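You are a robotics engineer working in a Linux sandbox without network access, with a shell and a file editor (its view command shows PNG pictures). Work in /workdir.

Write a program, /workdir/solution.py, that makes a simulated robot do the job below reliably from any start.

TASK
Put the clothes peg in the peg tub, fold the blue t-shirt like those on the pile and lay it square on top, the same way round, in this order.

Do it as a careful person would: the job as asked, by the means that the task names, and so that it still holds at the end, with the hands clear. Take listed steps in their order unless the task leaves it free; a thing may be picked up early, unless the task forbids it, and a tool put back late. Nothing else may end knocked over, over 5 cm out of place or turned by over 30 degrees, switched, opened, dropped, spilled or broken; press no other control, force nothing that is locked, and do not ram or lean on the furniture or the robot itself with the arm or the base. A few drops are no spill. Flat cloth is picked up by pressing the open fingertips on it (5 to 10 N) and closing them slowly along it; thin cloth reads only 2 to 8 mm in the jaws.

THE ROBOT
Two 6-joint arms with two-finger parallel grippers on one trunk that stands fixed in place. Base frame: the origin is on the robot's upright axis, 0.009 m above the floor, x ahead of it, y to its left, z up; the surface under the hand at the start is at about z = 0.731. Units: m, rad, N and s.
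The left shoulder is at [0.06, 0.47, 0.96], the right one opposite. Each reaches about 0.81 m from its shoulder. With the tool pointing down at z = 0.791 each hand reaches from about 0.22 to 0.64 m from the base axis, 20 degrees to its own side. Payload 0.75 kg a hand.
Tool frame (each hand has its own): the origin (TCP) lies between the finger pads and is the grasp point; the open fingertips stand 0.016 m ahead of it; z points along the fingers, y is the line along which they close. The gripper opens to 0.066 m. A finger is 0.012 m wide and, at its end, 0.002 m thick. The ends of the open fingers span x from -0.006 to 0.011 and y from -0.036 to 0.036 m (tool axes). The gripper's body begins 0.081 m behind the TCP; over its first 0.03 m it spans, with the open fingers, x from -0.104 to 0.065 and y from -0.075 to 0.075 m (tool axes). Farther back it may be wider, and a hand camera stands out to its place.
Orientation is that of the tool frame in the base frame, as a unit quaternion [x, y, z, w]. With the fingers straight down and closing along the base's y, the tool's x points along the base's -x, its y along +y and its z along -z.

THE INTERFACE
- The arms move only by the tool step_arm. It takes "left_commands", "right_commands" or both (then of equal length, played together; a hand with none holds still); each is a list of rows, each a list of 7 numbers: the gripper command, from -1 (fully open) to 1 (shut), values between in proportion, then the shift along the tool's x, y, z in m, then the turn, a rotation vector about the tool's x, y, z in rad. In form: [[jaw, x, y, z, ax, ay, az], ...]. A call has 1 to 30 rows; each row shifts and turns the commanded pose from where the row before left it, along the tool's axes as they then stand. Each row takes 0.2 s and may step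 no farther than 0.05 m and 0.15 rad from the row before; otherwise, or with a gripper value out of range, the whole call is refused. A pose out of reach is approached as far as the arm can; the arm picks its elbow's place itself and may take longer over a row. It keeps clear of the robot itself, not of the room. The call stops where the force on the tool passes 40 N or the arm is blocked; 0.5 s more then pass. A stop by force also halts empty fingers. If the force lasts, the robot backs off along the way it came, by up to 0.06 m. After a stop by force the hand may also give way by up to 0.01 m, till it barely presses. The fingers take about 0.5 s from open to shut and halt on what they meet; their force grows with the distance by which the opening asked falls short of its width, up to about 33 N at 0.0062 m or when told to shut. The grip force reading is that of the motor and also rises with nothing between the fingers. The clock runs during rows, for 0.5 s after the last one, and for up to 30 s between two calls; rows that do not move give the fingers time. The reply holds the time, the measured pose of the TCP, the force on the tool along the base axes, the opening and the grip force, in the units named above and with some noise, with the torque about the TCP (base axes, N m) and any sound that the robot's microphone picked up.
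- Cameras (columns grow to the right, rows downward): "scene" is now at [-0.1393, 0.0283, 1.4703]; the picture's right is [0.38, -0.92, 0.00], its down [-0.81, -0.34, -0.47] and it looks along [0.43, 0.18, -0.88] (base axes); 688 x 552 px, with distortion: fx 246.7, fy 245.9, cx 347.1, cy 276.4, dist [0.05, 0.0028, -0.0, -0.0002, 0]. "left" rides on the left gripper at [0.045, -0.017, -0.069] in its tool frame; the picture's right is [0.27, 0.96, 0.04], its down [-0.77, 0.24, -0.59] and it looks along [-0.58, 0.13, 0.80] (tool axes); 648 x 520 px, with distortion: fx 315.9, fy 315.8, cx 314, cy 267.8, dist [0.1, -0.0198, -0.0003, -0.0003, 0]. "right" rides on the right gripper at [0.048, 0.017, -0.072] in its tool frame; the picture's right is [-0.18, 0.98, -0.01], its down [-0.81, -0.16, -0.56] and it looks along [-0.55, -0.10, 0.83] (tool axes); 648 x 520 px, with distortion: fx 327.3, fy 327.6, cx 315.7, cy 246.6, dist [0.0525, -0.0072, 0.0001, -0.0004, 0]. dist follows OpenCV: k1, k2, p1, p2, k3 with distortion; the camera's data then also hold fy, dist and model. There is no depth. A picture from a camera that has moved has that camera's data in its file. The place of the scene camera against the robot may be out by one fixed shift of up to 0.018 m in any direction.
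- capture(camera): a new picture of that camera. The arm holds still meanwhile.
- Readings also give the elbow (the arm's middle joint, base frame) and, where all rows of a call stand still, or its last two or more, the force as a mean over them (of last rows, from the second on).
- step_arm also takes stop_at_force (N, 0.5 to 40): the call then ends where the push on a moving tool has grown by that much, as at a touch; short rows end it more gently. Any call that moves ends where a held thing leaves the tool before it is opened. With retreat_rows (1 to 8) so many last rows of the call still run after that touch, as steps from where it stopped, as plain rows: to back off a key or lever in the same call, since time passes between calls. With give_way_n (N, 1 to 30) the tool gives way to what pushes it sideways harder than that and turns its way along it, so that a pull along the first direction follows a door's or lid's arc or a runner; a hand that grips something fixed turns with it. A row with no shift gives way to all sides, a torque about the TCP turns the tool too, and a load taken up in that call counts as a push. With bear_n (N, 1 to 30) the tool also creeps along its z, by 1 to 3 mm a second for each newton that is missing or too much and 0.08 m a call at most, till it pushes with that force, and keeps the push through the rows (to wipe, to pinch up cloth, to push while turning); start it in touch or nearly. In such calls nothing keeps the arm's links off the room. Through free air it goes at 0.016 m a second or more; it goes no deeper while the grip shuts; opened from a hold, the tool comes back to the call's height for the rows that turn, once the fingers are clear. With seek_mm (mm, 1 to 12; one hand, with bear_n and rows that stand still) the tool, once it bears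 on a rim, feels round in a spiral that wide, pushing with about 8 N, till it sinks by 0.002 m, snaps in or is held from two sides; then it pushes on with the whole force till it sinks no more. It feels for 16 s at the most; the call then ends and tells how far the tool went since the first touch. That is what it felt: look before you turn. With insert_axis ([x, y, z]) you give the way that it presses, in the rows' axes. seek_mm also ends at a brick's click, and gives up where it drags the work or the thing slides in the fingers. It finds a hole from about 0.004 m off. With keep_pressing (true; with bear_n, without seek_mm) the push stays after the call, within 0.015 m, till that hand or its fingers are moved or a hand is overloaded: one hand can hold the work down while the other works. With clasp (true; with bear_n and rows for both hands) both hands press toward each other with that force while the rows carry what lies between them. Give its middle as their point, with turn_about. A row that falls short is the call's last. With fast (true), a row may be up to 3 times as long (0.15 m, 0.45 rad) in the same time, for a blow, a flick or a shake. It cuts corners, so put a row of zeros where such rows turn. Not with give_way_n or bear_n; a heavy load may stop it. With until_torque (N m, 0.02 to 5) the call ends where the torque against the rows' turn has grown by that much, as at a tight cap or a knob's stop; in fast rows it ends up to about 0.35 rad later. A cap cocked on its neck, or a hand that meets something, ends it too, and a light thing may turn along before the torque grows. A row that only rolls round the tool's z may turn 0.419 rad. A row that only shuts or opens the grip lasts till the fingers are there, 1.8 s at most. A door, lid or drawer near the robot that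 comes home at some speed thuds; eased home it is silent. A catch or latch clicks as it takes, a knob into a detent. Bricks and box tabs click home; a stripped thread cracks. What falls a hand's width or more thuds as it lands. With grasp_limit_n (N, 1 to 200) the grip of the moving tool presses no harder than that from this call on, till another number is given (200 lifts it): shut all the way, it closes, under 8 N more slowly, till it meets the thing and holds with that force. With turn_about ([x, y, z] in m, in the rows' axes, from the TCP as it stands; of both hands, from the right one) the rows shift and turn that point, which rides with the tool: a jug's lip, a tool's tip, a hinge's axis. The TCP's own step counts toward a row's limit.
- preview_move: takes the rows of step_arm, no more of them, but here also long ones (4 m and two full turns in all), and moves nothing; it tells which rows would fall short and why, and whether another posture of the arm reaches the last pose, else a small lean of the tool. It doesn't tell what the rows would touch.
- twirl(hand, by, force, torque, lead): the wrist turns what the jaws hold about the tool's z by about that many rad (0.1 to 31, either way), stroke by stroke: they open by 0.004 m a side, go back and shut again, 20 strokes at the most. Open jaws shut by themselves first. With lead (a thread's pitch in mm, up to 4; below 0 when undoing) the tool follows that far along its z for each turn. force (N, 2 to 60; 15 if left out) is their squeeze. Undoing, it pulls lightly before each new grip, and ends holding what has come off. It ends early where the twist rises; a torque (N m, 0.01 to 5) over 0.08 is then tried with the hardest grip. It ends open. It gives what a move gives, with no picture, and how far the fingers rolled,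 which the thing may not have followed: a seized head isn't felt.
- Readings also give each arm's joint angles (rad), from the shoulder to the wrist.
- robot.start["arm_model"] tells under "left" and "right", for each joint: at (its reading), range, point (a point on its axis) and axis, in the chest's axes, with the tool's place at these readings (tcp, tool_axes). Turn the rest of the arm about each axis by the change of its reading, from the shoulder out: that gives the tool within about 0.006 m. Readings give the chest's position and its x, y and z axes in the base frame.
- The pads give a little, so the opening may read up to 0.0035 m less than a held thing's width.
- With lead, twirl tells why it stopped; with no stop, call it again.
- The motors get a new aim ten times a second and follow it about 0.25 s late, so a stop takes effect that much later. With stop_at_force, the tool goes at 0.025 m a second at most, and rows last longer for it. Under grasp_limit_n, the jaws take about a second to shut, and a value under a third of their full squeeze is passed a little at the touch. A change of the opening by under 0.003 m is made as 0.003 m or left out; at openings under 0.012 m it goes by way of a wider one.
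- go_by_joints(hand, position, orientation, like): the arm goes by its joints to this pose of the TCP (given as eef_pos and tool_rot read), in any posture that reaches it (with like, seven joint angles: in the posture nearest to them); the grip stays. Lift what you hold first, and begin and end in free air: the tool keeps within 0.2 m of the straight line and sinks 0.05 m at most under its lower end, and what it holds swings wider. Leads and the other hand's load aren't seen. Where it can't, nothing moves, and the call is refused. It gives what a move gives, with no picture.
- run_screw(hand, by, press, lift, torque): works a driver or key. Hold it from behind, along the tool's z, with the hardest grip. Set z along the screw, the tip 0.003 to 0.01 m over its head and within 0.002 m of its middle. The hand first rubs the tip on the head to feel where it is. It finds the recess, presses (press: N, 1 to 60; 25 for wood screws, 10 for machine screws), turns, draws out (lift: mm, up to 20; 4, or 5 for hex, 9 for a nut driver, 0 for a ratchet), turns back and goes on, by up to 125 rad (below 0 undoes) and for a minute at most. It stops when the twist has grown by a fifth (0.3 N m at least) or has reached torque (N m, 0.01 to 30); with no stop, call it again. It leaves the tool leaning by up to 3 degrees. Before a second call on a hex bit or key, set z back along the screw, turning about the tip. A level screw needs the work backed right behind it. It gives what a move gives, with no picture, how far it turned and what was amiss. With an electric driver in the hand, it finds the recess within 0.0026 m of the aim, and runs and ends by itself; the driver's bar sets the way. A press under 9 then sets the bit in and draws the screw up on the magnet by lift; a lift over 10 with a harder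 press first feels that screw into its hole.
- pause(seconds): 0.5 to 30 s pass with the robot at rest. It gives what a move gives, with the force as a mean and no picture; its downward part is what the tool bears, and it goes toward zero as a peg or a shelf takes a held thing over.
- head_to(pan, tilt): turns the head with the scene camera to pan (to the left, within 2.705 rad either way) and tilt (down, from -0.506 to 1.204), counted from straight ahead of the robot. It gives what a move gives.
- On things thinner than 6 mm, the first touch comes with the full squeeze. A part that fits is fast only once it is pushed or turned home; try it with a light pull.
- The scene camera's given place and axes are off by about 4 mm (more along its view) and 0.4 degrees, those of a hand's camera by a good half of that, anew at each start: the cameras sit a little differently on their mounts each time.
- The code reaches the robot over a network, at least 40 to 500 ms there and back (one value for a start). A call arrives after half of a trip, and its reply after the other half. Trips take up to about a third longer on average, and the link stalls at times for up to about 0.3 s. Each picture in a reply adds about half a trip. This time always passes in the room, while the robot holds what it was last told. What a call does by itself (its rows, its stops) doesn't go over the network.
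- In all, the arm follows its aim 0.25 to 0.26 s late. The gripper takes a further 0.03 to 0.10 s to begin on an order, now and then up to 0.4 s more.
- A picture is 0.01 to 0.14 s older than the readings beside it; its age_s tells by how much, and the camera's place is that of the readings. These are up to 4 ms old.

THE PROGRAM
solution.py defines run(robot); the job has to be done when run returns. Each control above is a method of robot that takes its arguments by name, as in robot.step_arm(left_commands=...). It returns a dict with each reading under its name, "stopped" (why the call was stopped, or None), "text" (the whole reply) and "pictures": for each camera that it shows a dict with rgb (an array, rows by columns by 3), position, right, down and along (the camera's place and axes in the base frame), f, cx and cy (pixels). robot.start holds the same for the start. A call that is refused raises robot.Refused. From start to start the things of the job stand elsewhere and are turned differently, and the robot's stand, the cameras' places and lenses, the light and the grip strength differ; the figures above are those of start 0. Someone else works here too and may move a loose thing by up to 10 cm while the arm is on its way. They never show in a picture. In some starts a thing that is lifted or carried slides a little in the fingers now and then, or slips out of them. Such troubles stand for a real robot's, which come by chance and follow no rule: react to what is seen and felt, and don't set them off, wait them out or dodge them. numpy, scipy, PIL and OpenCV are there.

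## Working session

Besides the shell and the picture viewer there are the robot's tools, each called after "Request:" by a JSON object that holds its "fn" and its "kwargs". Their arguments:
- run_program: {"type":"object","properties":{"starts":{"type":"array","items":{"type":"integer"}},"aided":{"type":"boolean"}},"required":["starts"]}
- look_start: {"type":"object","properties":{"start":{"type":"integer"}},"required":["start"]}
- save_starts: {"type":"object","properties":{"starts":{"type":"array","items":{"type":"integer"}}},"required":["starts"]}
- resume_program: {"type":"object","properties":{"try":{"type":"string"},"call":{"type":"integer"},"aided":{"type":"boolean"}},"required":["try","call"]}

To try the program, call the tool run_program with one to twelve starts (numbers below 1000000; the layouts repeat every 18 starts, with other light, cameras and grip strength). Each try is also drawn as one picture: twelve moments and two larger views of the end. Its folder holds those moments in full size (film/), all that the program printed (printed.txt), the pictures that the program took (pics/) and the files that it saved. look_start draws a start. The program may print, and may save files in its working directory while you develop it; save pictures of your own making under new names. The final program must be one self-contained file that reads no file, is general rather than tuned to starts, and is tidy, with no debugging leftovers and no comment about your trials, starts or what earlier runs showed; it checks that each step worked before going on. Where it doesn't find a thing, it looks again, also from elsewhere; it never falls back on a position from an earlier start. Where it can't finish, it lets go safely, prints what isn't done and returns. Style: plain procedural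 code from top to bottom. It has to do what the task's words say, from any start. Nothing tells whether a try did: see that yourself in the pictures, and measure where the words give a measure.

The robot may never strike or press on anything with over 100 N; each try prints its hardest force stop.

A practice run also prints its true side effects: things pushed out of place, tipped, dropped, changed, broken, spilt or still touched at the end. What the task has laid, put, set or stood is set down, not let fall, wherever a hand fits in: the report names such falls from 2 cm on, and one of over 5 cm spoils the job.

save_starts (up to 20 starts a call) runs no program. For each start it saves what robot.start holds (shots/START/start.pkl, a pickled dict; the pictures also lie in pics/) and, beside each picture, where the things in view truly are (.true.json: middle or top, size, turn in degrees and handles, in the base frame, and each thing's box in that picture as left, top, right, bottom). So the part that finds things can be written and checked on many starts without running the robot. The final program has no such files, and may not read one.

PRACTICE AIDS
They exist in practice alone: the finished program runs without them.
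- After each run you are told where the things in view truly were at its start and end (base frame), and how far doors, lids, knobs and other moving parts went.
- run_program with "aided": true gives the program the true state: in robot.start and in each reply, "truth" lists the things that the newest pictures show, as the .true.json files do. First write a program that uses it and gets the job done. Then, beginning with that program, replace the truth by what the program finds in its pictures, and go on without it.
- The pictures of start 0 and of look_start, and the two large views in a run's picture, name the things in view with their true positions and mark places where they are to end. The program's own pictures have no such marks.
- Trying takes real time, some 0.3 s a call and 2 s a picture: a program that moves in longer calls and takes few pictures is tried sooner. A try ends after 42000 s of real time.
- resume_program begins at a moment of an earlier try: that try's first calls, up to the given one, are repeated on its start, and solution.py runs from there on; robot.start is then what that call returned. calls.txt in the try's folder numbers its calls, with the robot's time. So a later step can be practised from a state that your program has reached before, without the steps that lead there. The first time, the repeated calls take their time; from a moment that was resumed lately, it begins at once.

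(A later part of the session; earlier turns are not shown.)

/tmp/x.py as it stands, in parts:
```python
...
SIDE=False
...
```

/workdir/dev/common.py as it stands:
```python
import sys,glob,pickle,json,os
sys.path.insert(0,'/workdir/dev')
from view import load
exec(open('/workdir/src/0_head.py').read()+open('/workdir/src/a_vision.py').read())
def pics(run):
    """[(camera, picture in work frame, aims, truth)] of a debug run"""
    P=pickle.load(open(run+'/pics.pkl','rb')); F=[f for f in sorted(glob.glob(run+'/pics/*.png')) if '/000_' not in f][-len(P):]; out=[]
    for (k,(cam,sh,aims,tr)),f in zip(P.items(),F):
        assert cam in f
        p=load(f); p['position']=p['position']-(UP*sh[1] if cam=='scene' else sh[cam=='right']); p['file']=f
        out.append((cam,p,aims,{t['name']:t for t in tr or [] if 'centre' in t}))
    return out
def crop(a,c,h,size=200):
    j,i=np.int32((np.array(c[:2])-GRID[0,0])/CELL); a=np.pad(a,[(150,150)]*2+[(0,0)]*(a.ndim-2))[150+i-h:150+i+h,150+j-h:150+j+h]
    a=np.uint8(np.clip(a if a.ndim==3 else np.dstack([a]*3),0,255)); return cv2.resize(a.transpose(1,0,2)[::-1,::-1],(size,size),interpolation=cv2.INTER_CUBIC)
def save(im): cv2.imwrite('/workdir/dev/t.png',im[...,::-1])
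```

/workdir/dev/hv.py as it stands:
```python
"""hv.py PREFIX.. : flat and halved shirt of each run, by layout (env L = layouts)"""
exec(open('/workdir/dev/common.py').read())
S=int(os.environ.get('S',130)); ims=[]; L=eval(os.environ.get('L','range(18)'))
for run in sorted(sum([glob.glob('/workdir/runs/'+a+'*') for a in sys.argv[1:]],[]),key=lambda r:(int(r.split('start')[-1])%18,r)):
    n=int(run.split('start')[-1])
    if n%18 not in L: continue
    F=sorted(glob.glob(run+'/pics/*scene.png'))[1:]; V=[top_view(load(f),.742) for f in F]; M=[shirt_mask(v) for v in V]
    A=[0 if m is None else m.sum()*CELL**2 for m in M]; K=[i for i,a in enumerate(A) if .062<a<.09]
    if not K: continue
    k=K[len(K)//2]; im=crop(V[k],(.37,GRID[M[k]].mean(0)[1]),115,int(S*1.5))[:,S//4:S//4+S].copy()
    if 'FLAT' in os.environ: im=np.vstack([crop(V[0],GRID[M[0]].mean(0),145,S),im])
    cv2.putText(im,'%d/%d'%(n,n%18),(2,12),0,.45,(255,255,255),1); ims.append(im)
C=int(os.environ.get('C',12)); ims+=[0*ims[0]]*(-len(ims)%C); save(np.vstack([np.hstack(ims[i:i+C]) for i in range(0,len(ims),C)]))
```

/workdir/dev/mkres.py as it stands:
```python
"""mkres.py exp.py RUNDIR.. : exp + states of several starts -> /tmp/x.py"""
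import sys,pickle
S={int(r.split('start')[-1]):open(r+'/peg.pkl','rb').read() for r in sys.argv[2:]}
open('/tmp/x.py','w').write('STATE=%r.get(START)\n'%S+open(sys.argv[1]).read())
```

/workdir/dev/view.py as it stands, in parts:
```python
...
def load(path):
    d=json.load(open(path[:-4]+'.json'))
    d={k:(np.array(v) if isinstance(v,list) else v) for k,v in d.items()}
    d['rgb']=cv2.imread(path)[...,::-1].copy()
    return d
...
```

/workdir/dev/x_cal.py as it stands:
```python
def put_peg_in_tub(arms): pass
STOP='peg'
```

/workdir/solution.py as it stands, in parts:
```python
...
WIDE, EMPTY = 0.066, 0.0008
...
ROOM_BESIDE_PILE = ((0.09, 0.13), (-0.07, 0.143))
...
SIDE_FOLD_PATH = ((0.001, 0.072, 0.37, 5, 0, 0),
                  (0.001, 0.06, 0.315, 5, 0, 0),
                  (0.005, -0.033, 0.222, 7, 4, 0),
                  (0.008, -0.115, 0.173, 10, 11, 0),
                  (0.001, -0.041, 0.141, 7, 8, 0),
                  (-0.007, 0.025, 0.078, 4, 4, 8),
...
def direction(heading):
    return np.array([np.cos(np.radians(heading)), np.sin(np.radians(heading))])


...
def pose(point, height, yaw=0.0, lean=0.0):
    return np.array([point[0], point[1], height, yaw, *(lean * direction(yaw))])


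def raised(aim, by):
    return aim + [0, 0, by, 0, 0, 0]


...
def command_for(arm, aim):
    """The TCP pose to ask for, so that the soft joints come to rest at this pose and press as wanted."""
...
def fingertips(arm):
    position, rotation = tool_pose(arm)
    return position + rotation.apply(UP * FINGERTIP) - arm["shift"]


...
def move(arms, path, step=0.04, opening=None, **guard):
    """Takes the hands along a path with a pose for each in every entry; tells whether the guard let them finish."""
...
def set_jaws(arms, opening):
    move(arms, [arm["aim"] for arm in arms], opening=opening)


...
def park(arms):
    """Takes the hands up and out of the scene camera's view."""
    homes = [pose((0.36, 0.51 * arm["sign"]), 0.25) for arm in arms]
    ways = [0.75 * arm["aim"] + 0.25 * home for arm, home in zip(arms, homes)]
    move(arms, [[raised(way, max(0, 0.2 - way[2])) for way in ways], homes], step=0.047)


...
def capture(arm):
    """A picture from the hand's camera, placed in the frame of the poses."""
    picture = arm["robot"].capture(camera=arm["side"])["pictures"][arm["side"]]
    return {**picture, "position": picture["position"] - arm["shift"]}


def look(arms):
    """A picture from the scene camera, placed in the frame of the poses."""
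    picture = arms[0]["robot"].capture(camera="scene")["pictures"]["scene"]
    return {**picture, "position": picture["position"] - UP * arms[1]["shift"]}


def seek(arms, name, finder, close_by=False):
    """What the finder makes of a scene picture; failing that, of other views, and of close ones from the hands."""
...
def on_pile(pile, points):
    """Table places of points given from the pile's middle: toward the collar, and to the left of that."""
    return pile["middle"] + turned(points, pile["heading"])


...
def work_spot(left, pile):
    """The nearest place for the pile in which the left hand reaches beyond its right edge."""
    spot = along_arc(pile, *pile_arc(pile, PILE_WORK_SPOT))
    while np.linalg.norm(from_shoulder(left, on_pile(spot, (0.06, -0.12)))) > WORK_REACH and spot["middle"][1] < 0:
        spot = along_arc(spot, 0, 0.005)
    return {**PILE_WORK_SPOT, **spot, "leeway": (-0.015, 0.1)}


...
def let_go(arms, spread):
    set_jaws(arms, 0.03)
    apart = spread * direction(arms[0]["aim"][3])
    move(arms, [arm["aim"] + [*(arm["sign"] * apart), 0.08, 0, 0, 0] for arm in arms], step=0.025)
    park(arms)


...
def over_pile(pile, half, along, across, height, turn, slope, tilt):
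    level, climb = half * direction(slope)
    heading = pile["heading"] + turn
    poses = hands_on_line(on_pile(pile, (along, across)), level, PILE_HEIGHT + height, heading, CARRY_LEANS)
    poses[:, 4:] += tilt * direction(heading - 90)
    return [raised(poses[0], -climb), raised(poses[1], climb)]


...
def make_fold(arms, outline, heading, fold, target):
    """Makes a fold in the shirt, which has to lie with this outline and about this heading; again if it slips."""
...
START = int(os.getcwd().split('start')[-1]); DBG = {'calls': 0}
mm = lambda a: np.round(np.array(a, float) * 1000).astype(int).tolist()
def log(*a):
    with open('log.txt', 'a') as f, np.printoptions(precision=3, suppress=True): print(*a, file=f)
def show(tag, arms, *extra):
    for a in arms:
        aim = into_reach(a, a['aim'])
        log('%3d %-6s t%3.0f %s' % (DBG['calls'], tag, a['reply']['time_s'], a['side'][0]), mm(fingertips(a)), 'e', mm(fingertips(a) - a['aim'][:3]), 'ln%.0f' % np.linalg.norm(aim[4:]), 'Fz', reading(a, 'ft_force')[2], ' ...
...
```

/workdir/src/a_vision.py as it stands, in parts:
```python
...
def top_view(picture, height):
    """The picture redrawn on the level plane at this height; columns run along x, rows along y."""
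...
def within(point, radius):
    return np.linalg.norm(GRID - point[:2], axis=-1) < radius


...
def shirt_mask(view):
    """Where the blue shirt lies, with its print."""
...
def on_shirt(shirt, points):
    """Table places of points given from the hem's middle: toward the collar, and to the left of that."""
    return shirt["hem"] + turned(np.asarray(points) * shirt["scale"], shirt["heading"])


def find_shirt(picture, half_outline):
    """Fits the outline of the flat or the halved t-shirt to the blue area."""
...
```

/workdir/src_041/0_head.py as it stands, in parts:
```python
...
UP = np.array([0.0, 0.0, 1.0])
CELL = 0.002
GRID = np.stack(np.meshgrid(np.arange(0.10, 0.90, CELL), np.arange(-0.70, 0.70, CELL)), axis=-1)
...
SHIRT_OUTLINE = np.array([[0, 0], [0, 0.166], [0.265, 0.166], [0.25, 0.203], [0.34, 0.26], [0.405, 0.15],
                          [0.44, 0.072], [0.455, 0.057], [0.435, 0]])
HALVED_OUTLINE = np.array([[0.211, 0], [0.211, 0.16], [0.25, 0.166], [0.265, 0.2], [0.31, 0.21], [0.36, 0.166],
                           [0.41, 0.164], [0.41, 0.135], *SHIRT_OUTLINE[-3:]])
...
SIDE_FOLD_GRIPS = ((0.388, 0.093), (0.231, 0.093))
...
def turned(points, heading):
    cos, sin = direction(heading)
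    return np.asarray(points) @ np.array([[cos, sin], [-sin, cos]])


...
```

View /workdir/dev/t.png

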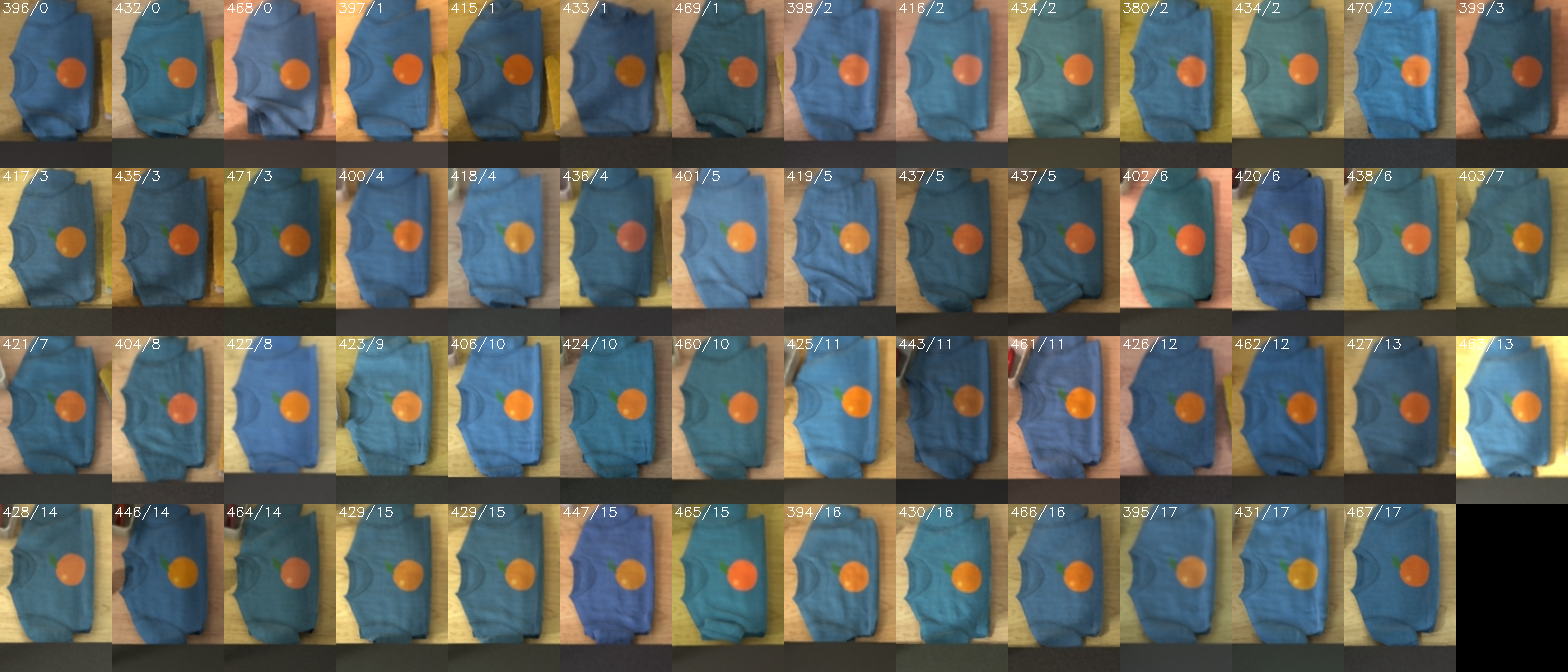

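```bash
cd /workdir && cat > dev/fl.py <<'EOF'
exec(open('/workdir/dev/common.py').read())
S=int(os.environ.get('S',190)); ims=[]
for run in sys.argv[1:]:
    run=glob.glob('/workdir/runs/'+run)[0]
    F=sorted(glob.glob(run+'/pics/*scene.png'))[1:]; P=[load(f) for f in F]
    for p in P: p['position']=p['position']-UP*.738
    V=[top_view(p,.003) for p in P]; M=[shirt_mask(v) for v in V]; A=[0 if m is None else m.sum()*CELL**2 for m in M]
    K=[i for i,a in enumerate(A) if .062<a<.09]; k=K[len(K)//2]; j=max(i for i,a in enumerate(A) if a>.97*max(A)); col=[]
    for i,o,pt,pins in ((j,SHIRT_OUTLINE,(.3,.13),[(.205+d,.14) for d in(-.0225,.0225)]),(k,HALVED_OUTLINE,(.32,.11),[(a,c+d) for a,c in SIDE_FOLD_GRIPS for d in(-.03,.03)])):
        s=find_shirt(P[i],o); v=V[i]*(150/np.median(V[i][M[i]][:,2]))
        for q in on_shirt(s,pins): v[within(q,.004)]=255
        col.append(crop(v,on_shirt(s,pt),75,S))
    im=np.vstack(col); cv2.putText(im,run[-3:]+'/%d %.2f'%(int(run[-3:])%18,s['match']),(2,12),0,.45,(255,255,255),1); ims.append(im)
save(np.hstack(ims))
EOF
python3 dev/fl.py '042*468' '035*396' '039*432' '042*471' '037*419' '041*437' '042*465' '042*460'
```

```text
(no output)
```

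View /workdir/dev/t.png

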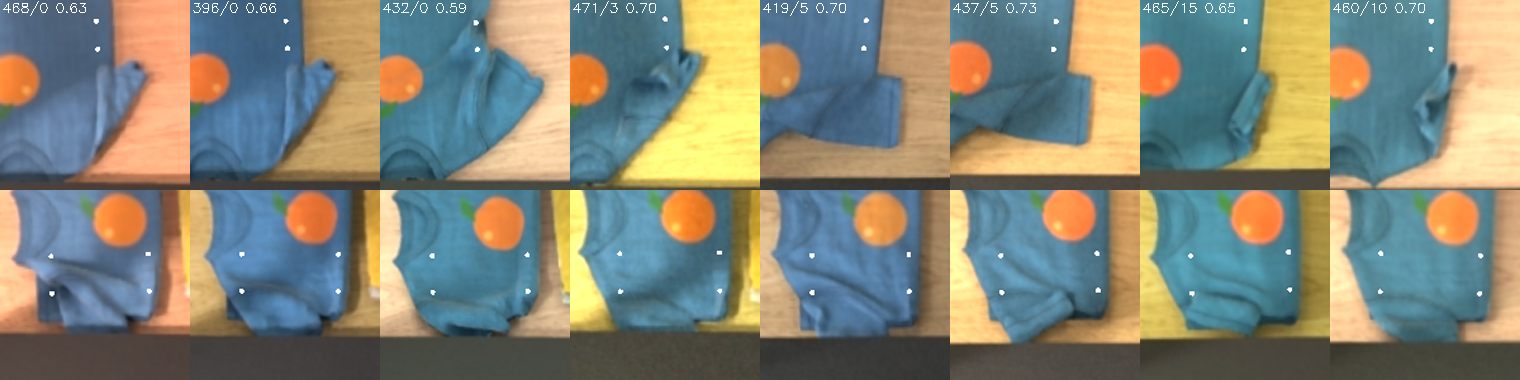

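Request:
{"fn": "resume_program", "kwargs": {"try": "042_start467", "call": 125, "aided": true}}

```text
start 467: the program ran to its end; ended at 264 s after 44 calls; force stops 0; side effects: tee pile was pushed out of place; picture: runs/046_start467/film.png
truly, at the start (base frame, m): clothes peg middle [0.574, -0.192, 0.755], turned 0.0 degrees; peg tub top [0.531, 0.345, 0.751], turned -101.0 degrees; blue t-shirt middle [0.429, 0.012, 0.75], its own corners (two of the hem, then the upper outer ends) [[0.668, -0.144, 0.748], [0.533, 0.052, 0.758], [0.312, 0.266, 0.749], [0.324, -0.239, 0.749]], the middle of its top edge [0.23, 0.011, 0.748], 98% lying open; oil bottle middle [0.334, 0.398, 0.799], turned -66.0 degrees; folded yellow t-shirt middle [0.441, -0.367, 0.778], turned -84.0 degrees; folded white t-shirt middle [0.441, -0.362, 0.757], turned -87.0 degrees; shaker cap middle [0.244, 0.394, 0.756], turned -78.0 degrees; vinegar bottle middle [0.422, 0.408, 0.799], turned -111.0 degrees; peg tub middle [0.531, 0.345, 0.767], turned -101.0 degrees; shaker cap middle [0.228, 0.489, 0.756], turned -98.0 degrees
truly, at the end (base frame, m): clothes peg middle [0.536, 0.347, 0.759], turned 173.0 degrees; peg tub top [0.534, 0.345, 0.751], turned -101.0 degrees; blue t-shirt middle [0.413, -0.078, 0.803], its own corners (two of the hem, then the upper outer ends) [[0.482, -0.05, 0.798], [0.496, -0.069, 0.794], [0.461, -0.026, 0.789], [0.442, -0.108, 0.803]], the middle of its top edge [0.526, -0.062, 0.783], 29% lying open; vinegar bottle middle [0.422, 0.408, 0.799], turned -111.0 degrees; cruet stand middle [0.383, 0.575, 0.817], turned -99.0 degrees; salt shaker middle [0.289, 0.646, 0.773], turned -130.0 degrees; green cap middle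 [0.499, 0.601, 0.757], turned -127.0 degrees; red cap middle [0.541, 0.479, 0.757], turned -115.0 degrees; peg tub middle [0.534, 0.345, 0.767], turned -101.0 degrees; cruet leaflet middle [0.728, 0.663, 0.875], turned -89.0 degrees
```

Request:
{"fn": "resume_program", "kwargs": {"try": "042_start468", "call": 121, "aided": true}}

```text
start 468: the program ran to its end; ended at 240 s after 39 calls; force stops 0; side effects: tee pile was pushed out of place; picture: runs/047_start468/film.png
truly, at the start (base frame, m): clothes peg middle [0.473, -0.148, 0.739], turned -20.0 degrees; peg tub top [0.525, 0.372, 0.735], turned -113.0 degrees; blue t-shirt middle [0.422, 0.097, 0.734], its own corners (two of the hem, then the upper outer ends) [[0.66, -0.057, 0.733], [0.641, 0.274, 0.733], [0.289, 0.337, 0.733], [0.39, -0.059, 0.757]], the middle of its top edge [0.221, 0.079, 0.733], 100% lying open; peg tub middle [0.525, 0.372, 0.752], turned -113.0 degrees; vinegar bottle middle [0.403, 0.491, 0.787], turned -99.0 degrees; oil bottle middle [0.29, 0.473, 0.787], turned -74.0 degrees; folded yellow t-shirt middle [0.413, -0.313, 0.762], turned -79.0 degrees; folded white t-shirt middle [0.412, -0.306, 0.741], turned -82.0 degrees; shaker cap middle [0.227, 0.518, 0.741], turned -61.0 degrees; red cap middle [0.48, 0.6, 0.742], turned -106.0 degrees; cruet stand middle [0.343, 0.656, 0.806], turned -89.0 degrees
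truly, at the end (base frame, m): clothes peg middle [0.521, 0.375, 0.744], turned 160.0 degrees; peg tub top [0.525, 0.372, 0.735], turned -113.0 degrees; vinegar bottle middle [0.403, 0.491, 0.787], turned -99.0 degrees; oil bottle middle [0.29, 0.473, 0.787], turned -74.0 degrees; cruet stand middle [0.343, 0.656, 0.806], turned -89.0 degrees; red cap middle [0.48, 0.6, 0.742], turned -106.0 degrees; peg tub middle [0.525, 0.372, 0.752], turned -113.0 degrees; green cap middle [0.447, 0.732, 0.742], turned -76.0 degrees; cruet leaflet middle [0.678, 0.754, 0.86], turned -85.0 degrees
```

```bash
cd /workdir && for r in 046 047; do grep "OWN\|lag\|close\|CRASH" runs/$r*/log.txt | sed 's/, /,/g; s/OWN *//; s/ neck.*//' | cut -c1-150; done; cat > dev/lay.py <<'EOF'
exec(open('/workdir/dev/common.py').read())
S=int(os.environ.get('S',230)); rows=[]
for a in sys.argv[1:]:
    run=glob.glob('/workdir/runs/'+a+'*')[0]; P=[p for p in pics(run) if p[0]=='scene']
    rows.append(np.hstack([crop(top_view(P[k][1],h),(.39,-.1),100,S) for k,h in ((-10,.12),(-9,.1),(-8,.1),(-7,.08),(-6,.06),(-4,.058))]))
save(np.vstack(rows))
EOF
python3 dev/lay.py 046 047
```

```text
tips [[83,579,207],[-112,-406,209]] w [30.4,66.0] own [[-94,325,-40],[211,257,-40],[224,175,-40],[-118,265,-40]]
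 37 close  t234 l [315,209,3] e [0,-3,1] ln5 Fz 11.6 mx-0.08 w 6.6
 37 close  t234 r [309,58,8] e [-2,3,1] ln28 Fz 7.8 mx0.00 w 6.6
tips [[72,230,364],[-14,120,364]] w [6.2,6.4] own [[71,247,310],[70,257,135],[77,204,44],[24,220,252]]
tips [[81,72,370],[-77,74,368]] w [6.1,6.2] own [[98,78,318],[110,98,148],[87,50,58],[50,98,254]]
lag 6 9
tips [[83,58,315],[-79,61,313]] w [6.1,6.2] own [[97,61,262],[107,84,91],[78,47,5],[49,81,199]]
lag 7 8
tips [[82,-35,220],[-78,-35,228]] w [6.1,6.2] own [[96,-35,169],[96,21,17],[62,42,2],[44,-14,107]]
lag 9 14
tips [[77,-114,160],[-74,-121,188]] w [6.1,6.2] own [[92,-111,112],[95,-26,22],[64,37,4],[35,-95,51]]
lag 9 20
tips [[77,-41,121],[-79,-42,152]] w [6.1,6.2] own [[86,-37,70],[91,-37,26],[66,34,3],[30,-50,18]]
lag 6 10
tips [[74,19,75],[-90,28,86]] w [6.0,6.2] own [[84,0,28],[93,-25,20],[66,34,3],[30,-49,12]]
lag 7 7
tips [[71,59,18],[-91,69,28]] w [6.0,6.2] own [[84,8,10],[92,-13,6],[67,35,1],[32,-41,15]]
lag 9 13
loose tips [[84,579,210],[-107,-406,207]] w [30.0,30.2] own [[83,8,10],[93,-14,6],[67,35,1],[32,-42,15]]
tips [[-2,614,209],[-25,-412,215]] w [30.1,66.0] own [[-135,307,-41],[168,293,-41],[195,219,-42],[-175,251,-42]]
 36 close  t211 l [313,189,3] e [2,0,1] ln5 Fz 10.7 mx0.06 w 4.7
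 36 close  t211 r [315,34,7] e [0,-2,-1] ln28 Fz 12.1 mx-0.03 w 7.4
tips [[47,244,369],[-28,103,372]] w [4.6,7.0] own [[44,268,352],[16,244,129],[59,188,63],[7,246,288]]
tips [[86,77,371],[-83,61,375]] w [4.6,6.8] own [[99,106,362],[72,104,139],[52,53,70],[53,103,279]]
lag 6 -2
tips [[87,64,315],[-86,48,316]] w [4.6,6.8] own [[99,93,302],[66,95,78],[44,40,10],[51,91,220]]
lag 11 4
tips [[88,-27,213],[-87,-46,231]] w [4.6,6.8] own [[98,0,204],[58,15,5],[37,26,1],[44,-6,125]]
lag 14 8
tips [[90,-105,159],[-82,-132,194]] w [4.6,6.8] own [[96,-78,148],[64,-20,14],[41,21,4],[36,-87,74]]
lag 16 12
tips [[82,-37,125],[-91,-54,156]] w [4.4,6.8] own [[92,-10,114],[64,-34,20],[43,19,4],[36,-38,39]]
lag 16 12
tips [[80,24,71],[-98,15,89]] w [4.3,6.8] own [[96,35,55],[61,-28,15],[44,20,4],[36,-6,9]]
lag 17 11
tips [[81,64,20],[-96,57,34]] w [4.3,6.8] own [[96,67,3],[61,-22,3],[45,21,0],[38,2,4]]
lag 17 14
loose tips [[-4,611,207],[-29,-411,214]] w [30.4,29.8] own [[91,62,0],[59,-21,3],[45,21,0],[37,2,4]]
```

View /workdir/dev/t.png

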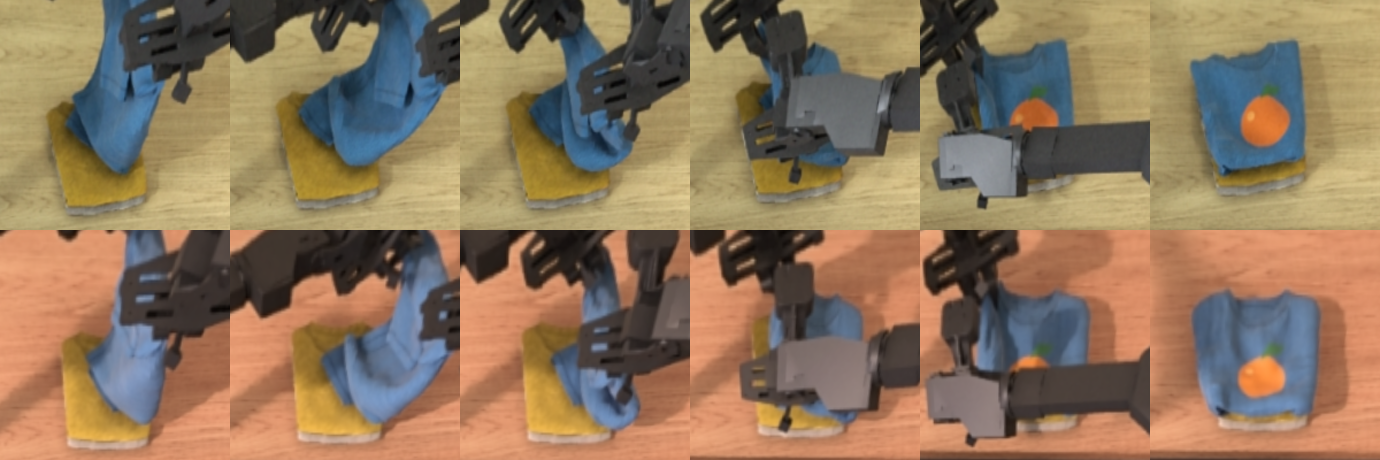

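```bash
cd /workdir
cat > dev/x_rel.py <<'EOF'
RUN=int(os.path.basename(os.getcwd())[:3]); SIDE=False
def peek(arms): pass
real_carry=carry
def own(arms,tag=''):
    look(arms); t=DBG['truth']['blue t-shirt']; sh=(arms[0]['shift']+arms[1]['shift'])/2
    log('OWN',tag,'tips',mm([fingertips(a) for a in arms]),'own',mm(np.array(t['own_corners'])-sh),'neck',mm(np.array(t['neck'])-sh))
def carry(arms,path,step=.035):
    for p in path: r=real_carry(arms,[p],step); own(arms)
    return r
def resumed(arms,data):
    if START==468:
        pile=seek(arms,'pile',find_pile); spot=work_spot(arms[0],pile)
        make_fold(arms,SHIRT_OUTLINE,180,fold_in_half,np.array([0.4,on_pile(spot,ROOM_BESIDE_PILE)[:,1].max()])); own(arms); return
    pile={'middle':np.array([.394,-.083]),'heading':11}
    for a,aim in zip(arms,over_pile(pile,.087,*SIDE_FOLD_PATH[-1])):
        a['aim'],a['opening']=aim,0; a['command']=command_for(a,aim)
    show('held',arms); left=direction(arms[0]['aim'][3]+90); along=direction(arms[0]['aim'][3])
    V=[((0,0.02,.08),),((.04,.02,.08),),((.035,0.005,.012),(.06,.02,.08))][RUN%3]; log(V)
    set_jaws(arms,.03); [capture(a) for a in arms]
    move(arms,[[a['aim']+[*(l*left+a['sign']*s*along),h,0,0,0] for a in arms] for l,s,h in V],step=.025); [capture(a) for a in arms]
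    park(arms); own(arms)
EOF
python3 dev/mkres.py dev/x_rel.py runs/043* && python3 dev/b.py /tmp/x.py; wc -l solution.py; sed -n 64,70p runs/042_start468/calls.txt | paste -s
```

```text
1125 solution.py
64 87.5 s capture	65 88.9 s step_arm	66 90.8 s step_arm	67 91.0 s capture	68 92.1 s capture	69 93.4 s capture	70 97.2 s step_armTraceback (most recent call last):
  File "/workdir/dev/b.py", line 12, in <module>
    ns={'__name__':'x'}; exec(s.replace("int(os.getcwd().split('start')[-1])",'0'),ns); used=set()
                         ~~~~^^^^^^^^^^^^^^^^^^^^^^^^^^^^^^^^^^^^^^^^^^^^^^^^^^^^^^^^^
  File "<string>", line 1105, in <module>
ValueError: invalid literal for int() with base 10: 'wor'
```

```bash
cd /workdir && sed -i 's/^RUN=int(os.path.basename(os.getcwd())\[:3\])/RUN=START and int(os.path.basename(os.getcwd())[:3])/' dev/x_rel.py && python3 dev/mkres.py dev/x_rel.py runs/043* && python3 dev/b.py /tmp/x.py; wc -l solution.py
```

```text
1125 solution.py
```

Request:
{"fn": "resume_program", "kwargs": {"try": "042_start467", "call": 148, "aided": true}}

```text
start 467: the program ran to its end; ended at 260 s after 11 calls; force stops 0; side effects: tee pile was pushed out of place; picture: runs/048_start467/film.png
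truly, at the start (base frame, m): clothes peg middle [0.574, -0.192, 0.755], turned 0.0 degrees; peg tub top [0.531, 0.345, 0.751], turned -101.0 degrees; blue t-shirt middle [0.429, 0.012, 0.75], its own corners (two of the hem, then the upper outer ends) [[0.668, -0.144, 0.748], [0.533, 0.052, 0.758], [0.312, 0.266, 0.749], [0.324, -0.239, 0.749]], the middle of its top edge [0.23, 0.011, 0.748], 98% lying open; oil bottle middle [0.334, 0.398, 0.799], turned -66.0 degrees; folded yellow t-shirt middle [0.441, -0.367, 0.778], turned -84.0 degrees; folded white t-shirt middle [0.441, -0.362, 0.757], turned -87.0 degrees; shaker cap middle [0.244, 0.394, 0.756], turned -78.0 degrees; vinegar bottle middle [0.422, 0.408, 0.799], turned -111.0 degrees; peg tub middle [0.531, 0.345, 0.767], turned -101.0 degrees; shaker cap middle [0.228, 0.489, 0.756], turned -98.0 degrees
truly, at the end (base frame, m): blue t-shirt middle [0.409, -0.077, 0.804], its own corners (two of the hem, then the upper outer ends) [[0.48, -0.03, 0.79], [0.486, -0.079, 0.793], [0.455, -0.029, 0.792], [0.441, -0.095, 0.799]], the middle of its top edge [0.527, -0.059, 0.786], 29% lying open; peg tub middle [0.534, 0.345, 0.767], turned -101.0 degrees
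```

Request:
{"fn": "resume_program", "kwargs": {"try": "042_start467", "call": 148, "aided": true}}

```text
start 467: the program ran to its end; ended at 260 s after 11 calls; force stops 0; side effects: tee pile was pushed out of place; picture: runs/049_start467/film.png
truly, at the start (base frame, m): clothes peg middle [0.574, -0.192, 0.755], turned 0.0 degrees; peg tub top [0.531, 0.345, 0.751], turned -101.0 degrees; blue t-shirt middle [0.429, 0.012, 0.75], its own corners (two of the hem, then the upper outer ends) [[0.668, -0.144, 0.748], [0.533, 0.052, 0.758], [0.312, 0.266, 0.749], [0.324, -0.239, 0.749]], the middle of its top edge [0.23, 0.011, 0.748], 98% lying open; oil bottle middle [0.334, 0.398, 0.799], turned -66.0 degrees; folded yellow t-shirt middle [0.441, -0.367, 0.778], turned -84.0 degrees; folded white t-shirt middle [0.441, -0.362, 0.757], turned -87.0 degrees; shaker cap middle [0.244, 0.394, 0.756], turned -78.0 degrees; vinegar bottle middle [0.422, 0.408, 0.799], turned -111.0 degrees; peg tub middle [0.531, 0.345, 0.767], turned -101.0 degrees; shaker cap middle [0.228, 0.489, 0.756], turned -98.0 degrees
truly, at the end (base frame, m): clothes peg middle [0.536, 0.347, 0.759], turned 173.0 degrees; peg tub top [0.534, 0.345, 0.751], turned -101.0 degrees; blue t-shirt middle [0.409, -0.077, 0.804], its own corners (two of the hem, then the upper outer ends) [[0.48, -0.03, 0.79], [0.486, -0.079, 0.793], [0.455, -0.029, 0.792], [0.441, -0.095, 0.799]], the middle of its top edge [0.527, -0.059, 0.786], 29% lying open; peg tub middle [0.534, 0.345, 0.767], turned -101.0 degrees
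```

Request:
{"fn": "resume_program", "kwargs": {"try": "042_start467", "call": 148, "aided": true}}

```text
start 467: the program ran to its end; ended at 261 s after 11 calls; force stops 0; side effects: tee pile was pushed out of place; picture: runs/050_start467/film.png
truly, at the start (base frame, m): clothes peg middle [0.574, -0.192, 0.755], turned 0.0 degrees; peg tub top [0.531, 0.345, 0.751], turned -101.0 degrees; blue t-shirt middle [0.429, 0.012, 0.75], its own corners (two of the hem, then the upper outer ends) [[0.668, -0.144, 0.748], [0.533, 0.052, 0.758], [0.312, 0.266, 0.749], [0.324, -0.239, 0.749]], the middle of its top edge [0.23, 0.011, 0.748], 98% lying open; oil bottle middle [0.334, 0.398, 0.799], turned -66.0 degrees; folded yellow t-shirt middle [0.441, -0.367, 0.778], turned -84.0 degrees; folded white t-shirt middle [0.441, -0.362, 0.757], turned -87.0 degrees; shaker cap middle [0.244, 0.394, 0.756], turned -78.0 degrees; vinegar bottle middle [0.422, 0.408, 0.799], turned -111.0 degrees; peg tub middle [0.531, 0.345, 0.767], turned -101.0 degrees; shaker cap middle [0.228, 0.489, 0.756], turned -98.0 degrees
truly, at the end (base frame, m): clothes peg middle [0.536, 0.347, 0.759], turned 173.0 degrees; blue t-shirt middle [0.409, -0.077, 0.804], its own corners (two of the hem, then the upper outer ends) [[0.48, -0.03, 0.79], [0.486, -0.079, 0.793], [0.455, -0.029, 0.792], [0.441, -0.095, 0.799]], the middle of its top edge [0.527, -0.059, 0.786], 29% lying open; peg tub middle [0.534, 0.345, 0.767], turned -101.0 degrees
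```

Request:
{"fn": "resume_program", "kwargs": {"try": "042_start468", "call": 66, "aided": true}}

```text
start 468: the program ran to its end; ended at 139 s after 40 calls; force stops 0; side effects: none; picture: runs/051_start468/film.png
truly, at the start (base frame, m): clothes peg middle [0.473, -0.148, 0.739], turned -20.0 degrees; peg tub top [0.525, 0.372, 0.735], turned -113.0 degrees; blue t-shirt middle [0.422, 0.097, 0.734], its own corners (two of the hem, then the upper outer ends) [[0.66, -0.057, 0.733], [0.641, 0.274, 0.733], [0.289, 0.337, 0.733], [0.39, -0.059, 0.757]], the middle of its top edge [0.221, 0.079, 0.733], 100% lying open; peg tub middle [0.525, 0.372, 0.752], turned -113.0 degrees; vinegar bottle middle [0.403, 0.491, 0.787], turned -99.0 degrees; oil bottle middle [0.29, 0.473, 0.787], turned -74.0 degrees; folded yellow t-shirt middle [0.413, -0.313, 0.762], turned -79.0 degrees; folded white t-shirt middle [0.412, -0.306, 0.741], turned -82.0 degrees; shaker cap middle [0.227, 0.518, 0.741], turned -61.0 degrees; red cap middle [0.48, 0.6, 0.742], turned -106.0 degrees; cruet stand middle [0.343, 0.656, 0.806], turned -89.0 degrees
truly, at the end (base frame, m): peg tub top [0.525, 0.372, 0.735], turned -113.0 degrees; blue t-shirt middle [0.404, 0.123, 0.738], its own corners (two of the hem, then the upper outer ends) [[0.238, 0.225, 0.733], [0.565, 0.22, 0.733], [0.582, 0.121, 0.732], [0.179, 0.157, 0.735]], the middle of its top edge [0.403, 0.24, 0.733], 55% lying open; vinegar bottle middle [0.403, 0.491, 0.787], turned -99.0 degrees; oil bottle middle [0.29, 0.473, 0.787], turned -74.0 degrees; red cap middle [0.48, 0.6, 0.742], turned -106.0 degrees; cruet stand middle [0.343, 0.656, 0.806], turned -89.0 degrees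; folded yellow t-shirt middle [0.413, -0.313, 0.762], turned -79.0 degrees; folded white t-shirt middle [0.412, -0.306, 0.741], turned -82.0 degrees; peg tub middle [0.525, 0.372, 0.752], turned -113.0 degrees; green cap middle [0.447, 0.732, 0.742], turned -76.0 degrees; cruet leaflet middle [0.678, 0.754, 0.86], turned -85.0 degrees
```

```bash
cd /workdir && grep "OWN\|close\|CRASH" runs/051*/log.txt | sed 's/, /,/g; s/OWN *//' | cut -c1-150; python3 - <<'EOF'
exec(open('/workdir/dev/common.py').read())
S=220; row=[]
for r in ('048','049','050'):
    P=pics(glob.glob('/workdir/runs/'+r+'*')[0])
    if r=='048': row+=[cv2.resize(P[k][1]['rgb'][:,64:584],(S,S),interpolation=cv2.INTER_AREA) for k in (0,1,3)]
    row.append(crop(top_view(P[4][1],.058),(.39,-.08),80,S))
P=[p for p in pics(glob.glob('/workdir/runs/051*')[0])]
row2=[crop(top_view(P[k][1],h),(.36,.17),130,S) for k,h in ((2,.15),(4,.1),(6,.06),(7,.05),(9,.02),(11,.003))]
save(np.vstack([np.hstack(row),np.hstack(row2)]))
EOF
```

```text
 37 close  t109 l [432,235,2] e [-4,-2,-6] ln0 Fz 7.6 mx0.05 w 3.4
 37 close  t109 r [454,-34,-2] e [4,8,1] ln1 Fz 10.1 mx-0.05 w 3.4
tips [[436,235,284],[452,-39,280]] own [[491,-64,89],[463,249,91],[461,299,158],[483,-106,147]] neck [434,92,86]
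tips [[535,192,300],[269,99,294]] own [[257,73,99],[559,174,106],[591,178,168],[201,67,167]] neck [399,147,100]
tips [[546,267,286],[265,270,286]] own [[239,276,89],[560,257,89],[599,243,152],[186,279,165]] neck [398,289,90]
tips [[543,269,229],[263,270,233]] own [[239,259,32],[559,252,33],[592,239,95],[185,260,108]] neck [396,280,32]
tips [[542,232,190],[261,236,185]] own [[241,236,-1],[560,218,-1],[594,205,55],[184,235,60]] neck [400,262,0]
tips [[542,183,176],[262,186,164]] own [[241,233,0],[561,217,0],[587,152,41],[191,174,34]] neck [408,251,0]
tips [[541,122,126],[263,127,129]] own [[237,228,0],[565,213,0],[578,111,-1],[195,139,-1]] neck [405,240,0]
tips [[540,74,67],[259,79,69]] own [[237,227,0],[564,212,0],[579,113,-1],[179,149,1]] neck [404,238,0]
tips [[544,44,18],[260,45,13]] own [[235,218,0],[564,213,0],[579,114,-1],[176,150,2]] neck [401,233,1]
tips [[364,510,249],[366,-506,250]] own [[235,218,0],[562,213,0],[579,114,-1],[176,150,2]] neck [400,233,0]
```

View /workdir/dev/t.png

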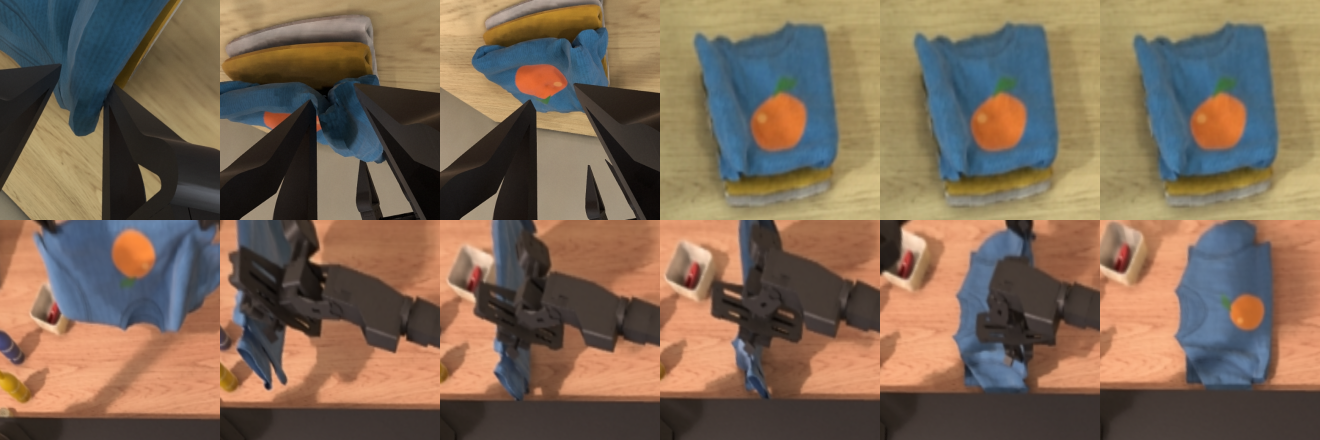

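```bash
cd /workdir
python3 - <<'EOF'
s=open('/workdir/dev/x_rel.py').read()
s=s[:s.index("    V=[(")]+'''    V=RUN%4; log('V',V); A=[a['aim'] for a in arms]
    off=lambda l,s,h,t=0:[aim+[*(l*left+a['sign']*s*along),h,0,*(-t*left)] for a,aim in zip(arms,A)]
    if V==0:
        move(arms,[off(.018,0,-.004,12),off(.004,0,-.008,16)],step=.01); show('x',arms); let_go(arms,.02)
    if V==1:
        set_jaws(arms,.03); move(arms,[off(.02,0,-.004),off(.05,0,-.012)],step=.012); show('x',arms); move(arms,off(.06,.02,.08)); park(arms)
    if V==2:
        set_jaws(arms,.03); move(arms,[off(.02,0,.002,-12),off(.04,0,-.004,-24),off(.042,0,-.016,-24)],step=.012); show('x',arms); move(arms,off(.05,.02,.08,-24)); park(arms)
    if V==3:
        let_go(arms,.02)
    own(arms); t=DBG['truth']['blue t-shirt']; log('top',mm(t['top_z']-.789))
    a=arms[1]; p=pose(on_pile(pile,(-.13,.04)),.09,pile['heading'],30); move([a],[raised(p,.08),p],opening=WIDE); capture(a)
'''
open('/workdir/dev/x_rel.py','w').write(s)
EOF
python3 dev/mkres.py dev/x_rel.py runs/043* && python3 dev/b.py /tmp/x.py; wc -l solution.py
```

```text
1133 solution.py
```

Request:
{"fn": "resume_program", "kwargs": {"try": "042_start467", "call": 148, "aided": true}}

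```text
start 467: the program ran to its end; ended at 264 s after 10 calls; force stops 0; side effects: tee pile was pushed out of place; picture: runs/052_start467/film.png
truly, at the start (base frame, m): clothes peg middle [0.574, -0.192, 0.755], turned 0.0 degrees; peg tub top [0.531, 0.345, 0.751], turned -101.0 degrees; blue t-shirt middle [0.429, 0.012, 0.75], its own corners (two of the hem, then the upper outer ends) [[0.668, -0.144, 0.748], [0.533, 0.052, 0.758], [0.312, 0.266, 0.749], [0.324, -0.239, 0.749]], the middle of its top edge [0.23, 0.011, 0.748], 98% lying open; oil bottle middle [0.334, 0.398, 0.799], turned -66.0 degrees; folded yellow t-shirt middle [0.441, -0.367, 0.778], turned -84.0 degrees; folded white t-shirt middle [0.441, -0.362, 0.757], turned -87.0 degrees; shaker cap middle [0.244, 0.394, 0.756], turned -78.0 degrees; vinegar bottle middle [0.422, 0.408, 0.799], turned -111.0 degrees; peg tub middle [0.531, 0.345, 0.767], turned -101.0 degrees; shaker cap middle [0.228, 0.489, 0.756], turned -98.0 degrees
truly, at the end (base frame, m): blue t-shirt middle [0.41, -0.066, 0.803], its own corners (two of the hem, then the upper outer ends) [[0.484, -0.021, 0.79], [0.487, -0.078, 0.792], [0.456, -0.029, 0.792], [0.441, -0.089, 0.797]], the middle of its top edge [0.526, -0.043, 0.783], 30% lying open; folded yellow t-shirt middle [0.41, -0.079, 0.778], turned -80.0 degrees; folded white t-shirt middle [0.411, -0.075, 0.757], turned -80.0 degrees
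```

Request:
{"fn": "resume_program", "kwargs": {"try": "042_start467", "call": 148, "aided": true}}

```text
start 467: the program ran to its end; ended at 264 s after 10 calls; force stops 0; side effects: tee pile was pushed out of place; picture: runs/053_start467/film.png
truly, at the start (base frame, m): clothes peg middle [0.574, -0.192, 0.755], turned 0.0 degrees; peg tub top [0.531, 0.345, 0.751], turned -101.0 degrees; blue t-shirt middle [0.429, 0.012, 0.75], its own corners (two of the hem, then the upper outer ends) [[0.668, -0.144, 0.748], [0.533, 0.052, 0.758], [0.312, 0.266, 0.749], [0.324, -0.239, 0.749]], the middle of its top edge [0.23, 0.011, 0.748], 98% lying open; oil bottle middle [0.334, 0.398, 0.799], turned -66.0 degrees; folded yellow t-shirt middle [0.441, -0.367, 0.778], turned -84.0 degrees; folded white t-shirt middle [0.441, -0.362, 0.757], turned -87.0 degrees; shaker cap middle [0.244, 0.394, 0.756], turned -78.0 degrees; vinegar bottle middle [0.422, 0.408, 0.799], turned -111.0 degrees; peg tub middle [0.531, 0.345, 0.767], turned -101.0 degrees; shaker cap middle [0.228, 0.489, 0.756], turned -98.0 degrees
truly, at the end (base frame, m): blue t-shirt middle [0.408, -0.074, 0.804], its own corners (two of the hem, then the upper outer ends) [[0.48, -0.03, 0.79], [0.486, -0.079, 0.793], [0.455, -0.029, 0.792], [0.441, -0.093, 0.797]], the middle of its top edge [0.526, -0.056, 0.785], 29% lying open; folded yellow t-shirt middle [0.41, -0.079, 0.778], turned -80.0 degrees; folded white t-shirt middle [0.411, -0.075, 0.757], turned -80.0 degrees
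```

Request:
{"fn": "resume_program", "kwargs": {"try": "042_start467", "call": 148, "aided": true}}

```text
start 467: the program ran to its end; ended at 265 s after 10 calls; force stops 0; side effects: tee pile was pushed out of place; picture: runs/054_start467/film.png
truly, at the start (base frame, m): clothes peg middle [0.574, -0.192, 0.755], turned 0.0 degrees; peg tub top [0.531, 0.345, 0.751], turned -101.0 degrees; blue t-shirt middle [0.429, 0.012, 0.75], its own corners (two of the hem, then the upper outer ends) [[0.668, -0.144, 0.748], [0.533, 0.052, 0.758], [0.312, 0.266, 0.749], [0.324, -0.239, 0.749]], the middle of its top edge [0.23, 0.011, 0.748], 98% lying open; oil bottle middle [0.334, 0.398, 0.799], turned -66.0 degrees; folded yellow t-shirt middle [0.441, -0.367, 0.778], turned -84.0 degrees; folded white t-shirt middle [0.441, -0.362, 0.757], turned -87.0 degrees; shaker cap middle [0.244, 0.394, 0.756], turned -78.0 degrees; vinegar bottle middle [0.422, 0.408, 0.799], turned -111.0 degrees; peg tub middle [0.531, 0.345, 0.767], turned -101.0 degrees; shaker cap middle [0.228, 0.489, 0.756], turned -98.0 degrees
truly, at the end (base frame, m): blue t-shirt middle [0.408, -0.073, 0.803], its own corners (two of the hem, then the upper outer ends) [[0.48, -0.03, 0.79], [0.486, -0.079, 0.793], [0.455, -0.029, 0.792], [0.441, -0.093, 0.797]], the middle of its top edge [0.526, -0.055, 0.785], 30% lying open; folded yellow t-shirt middle [0.41, -0.079, 0.778], turned -80.0 degrees; folded white t-shirt middle [0.411, -0.075, 0.757], turned -80.0 degrees
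```

```bash
cd /workdir && grep -h "^V\|top\| x  \|!\|CRASH" runs/05[234]*/log.txt | sed 's/, /,/g' | cut -c1-100; python3 - <<'EOF'
exec(open('/workdir/dev/common.py').read())
S=220; row=[]
for r in ('048','046'): print(r,[p[3]['blue t-shirt']['top_z']-.789 for p in pics(glob.glob('/workdir/runs/'+r+'*')[0]) if 'blue t-shirt' in p[3]][-1])
for r in ('052','053','054'):
    P=pics(glob.glob('/workdir/runs/'+r+'*')[0])
    v=top_view(P[0][1],.058); q=turned(GRID[shirt_mask(v)]-(.394,-.083),-11); print(np.int32(np.percentile(q,[.3,99.7],axis=0).T.ravel()*1000))
    row+=[crop(v,(.39,-.08),80,S),cv2.resize(P[1][1]['rgb'][:,64:584],(S,S),interpolation=cv2.INTER_AREA)[::-1,::-1]]
save(np.hstack(row))
EOF
```

```text
V 0
 20 x      t250 l [444,1,64] e [-14,-2,5] ln40 Fz 1.1 mx-0.07 w 6.5
 20 x      t250 r [291,-36,60] e [1,3,1] ln48 Fz 1.0 mx-0.14 w 4.6
top 47
V 1
 21 x      t252 l [443,54,57] e [-4,6,2] ln24 Fz -1.1 mx-0.02 w 30.5
 21 x      t252 r [273,10,56] e [-5,4,1] ln35 Fz 0.0 mx-0.04 w 29.8
top 48
V 2
 21 x      t252 l [448,43,62] e [-1,3,11] ln0 Fz 0.1 mx0.02 w 30.5
 21 x      t252 r [273,-1,49] e [-7,1,-2] ln26 Fz 0.3 mx-0.00 w 29.8
top 48
048 0.050999999999999934
046 0.04799999999999993
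[-96 111 -85 107]
[-96 109 -92  96]
[-96 108 -91  99]
```

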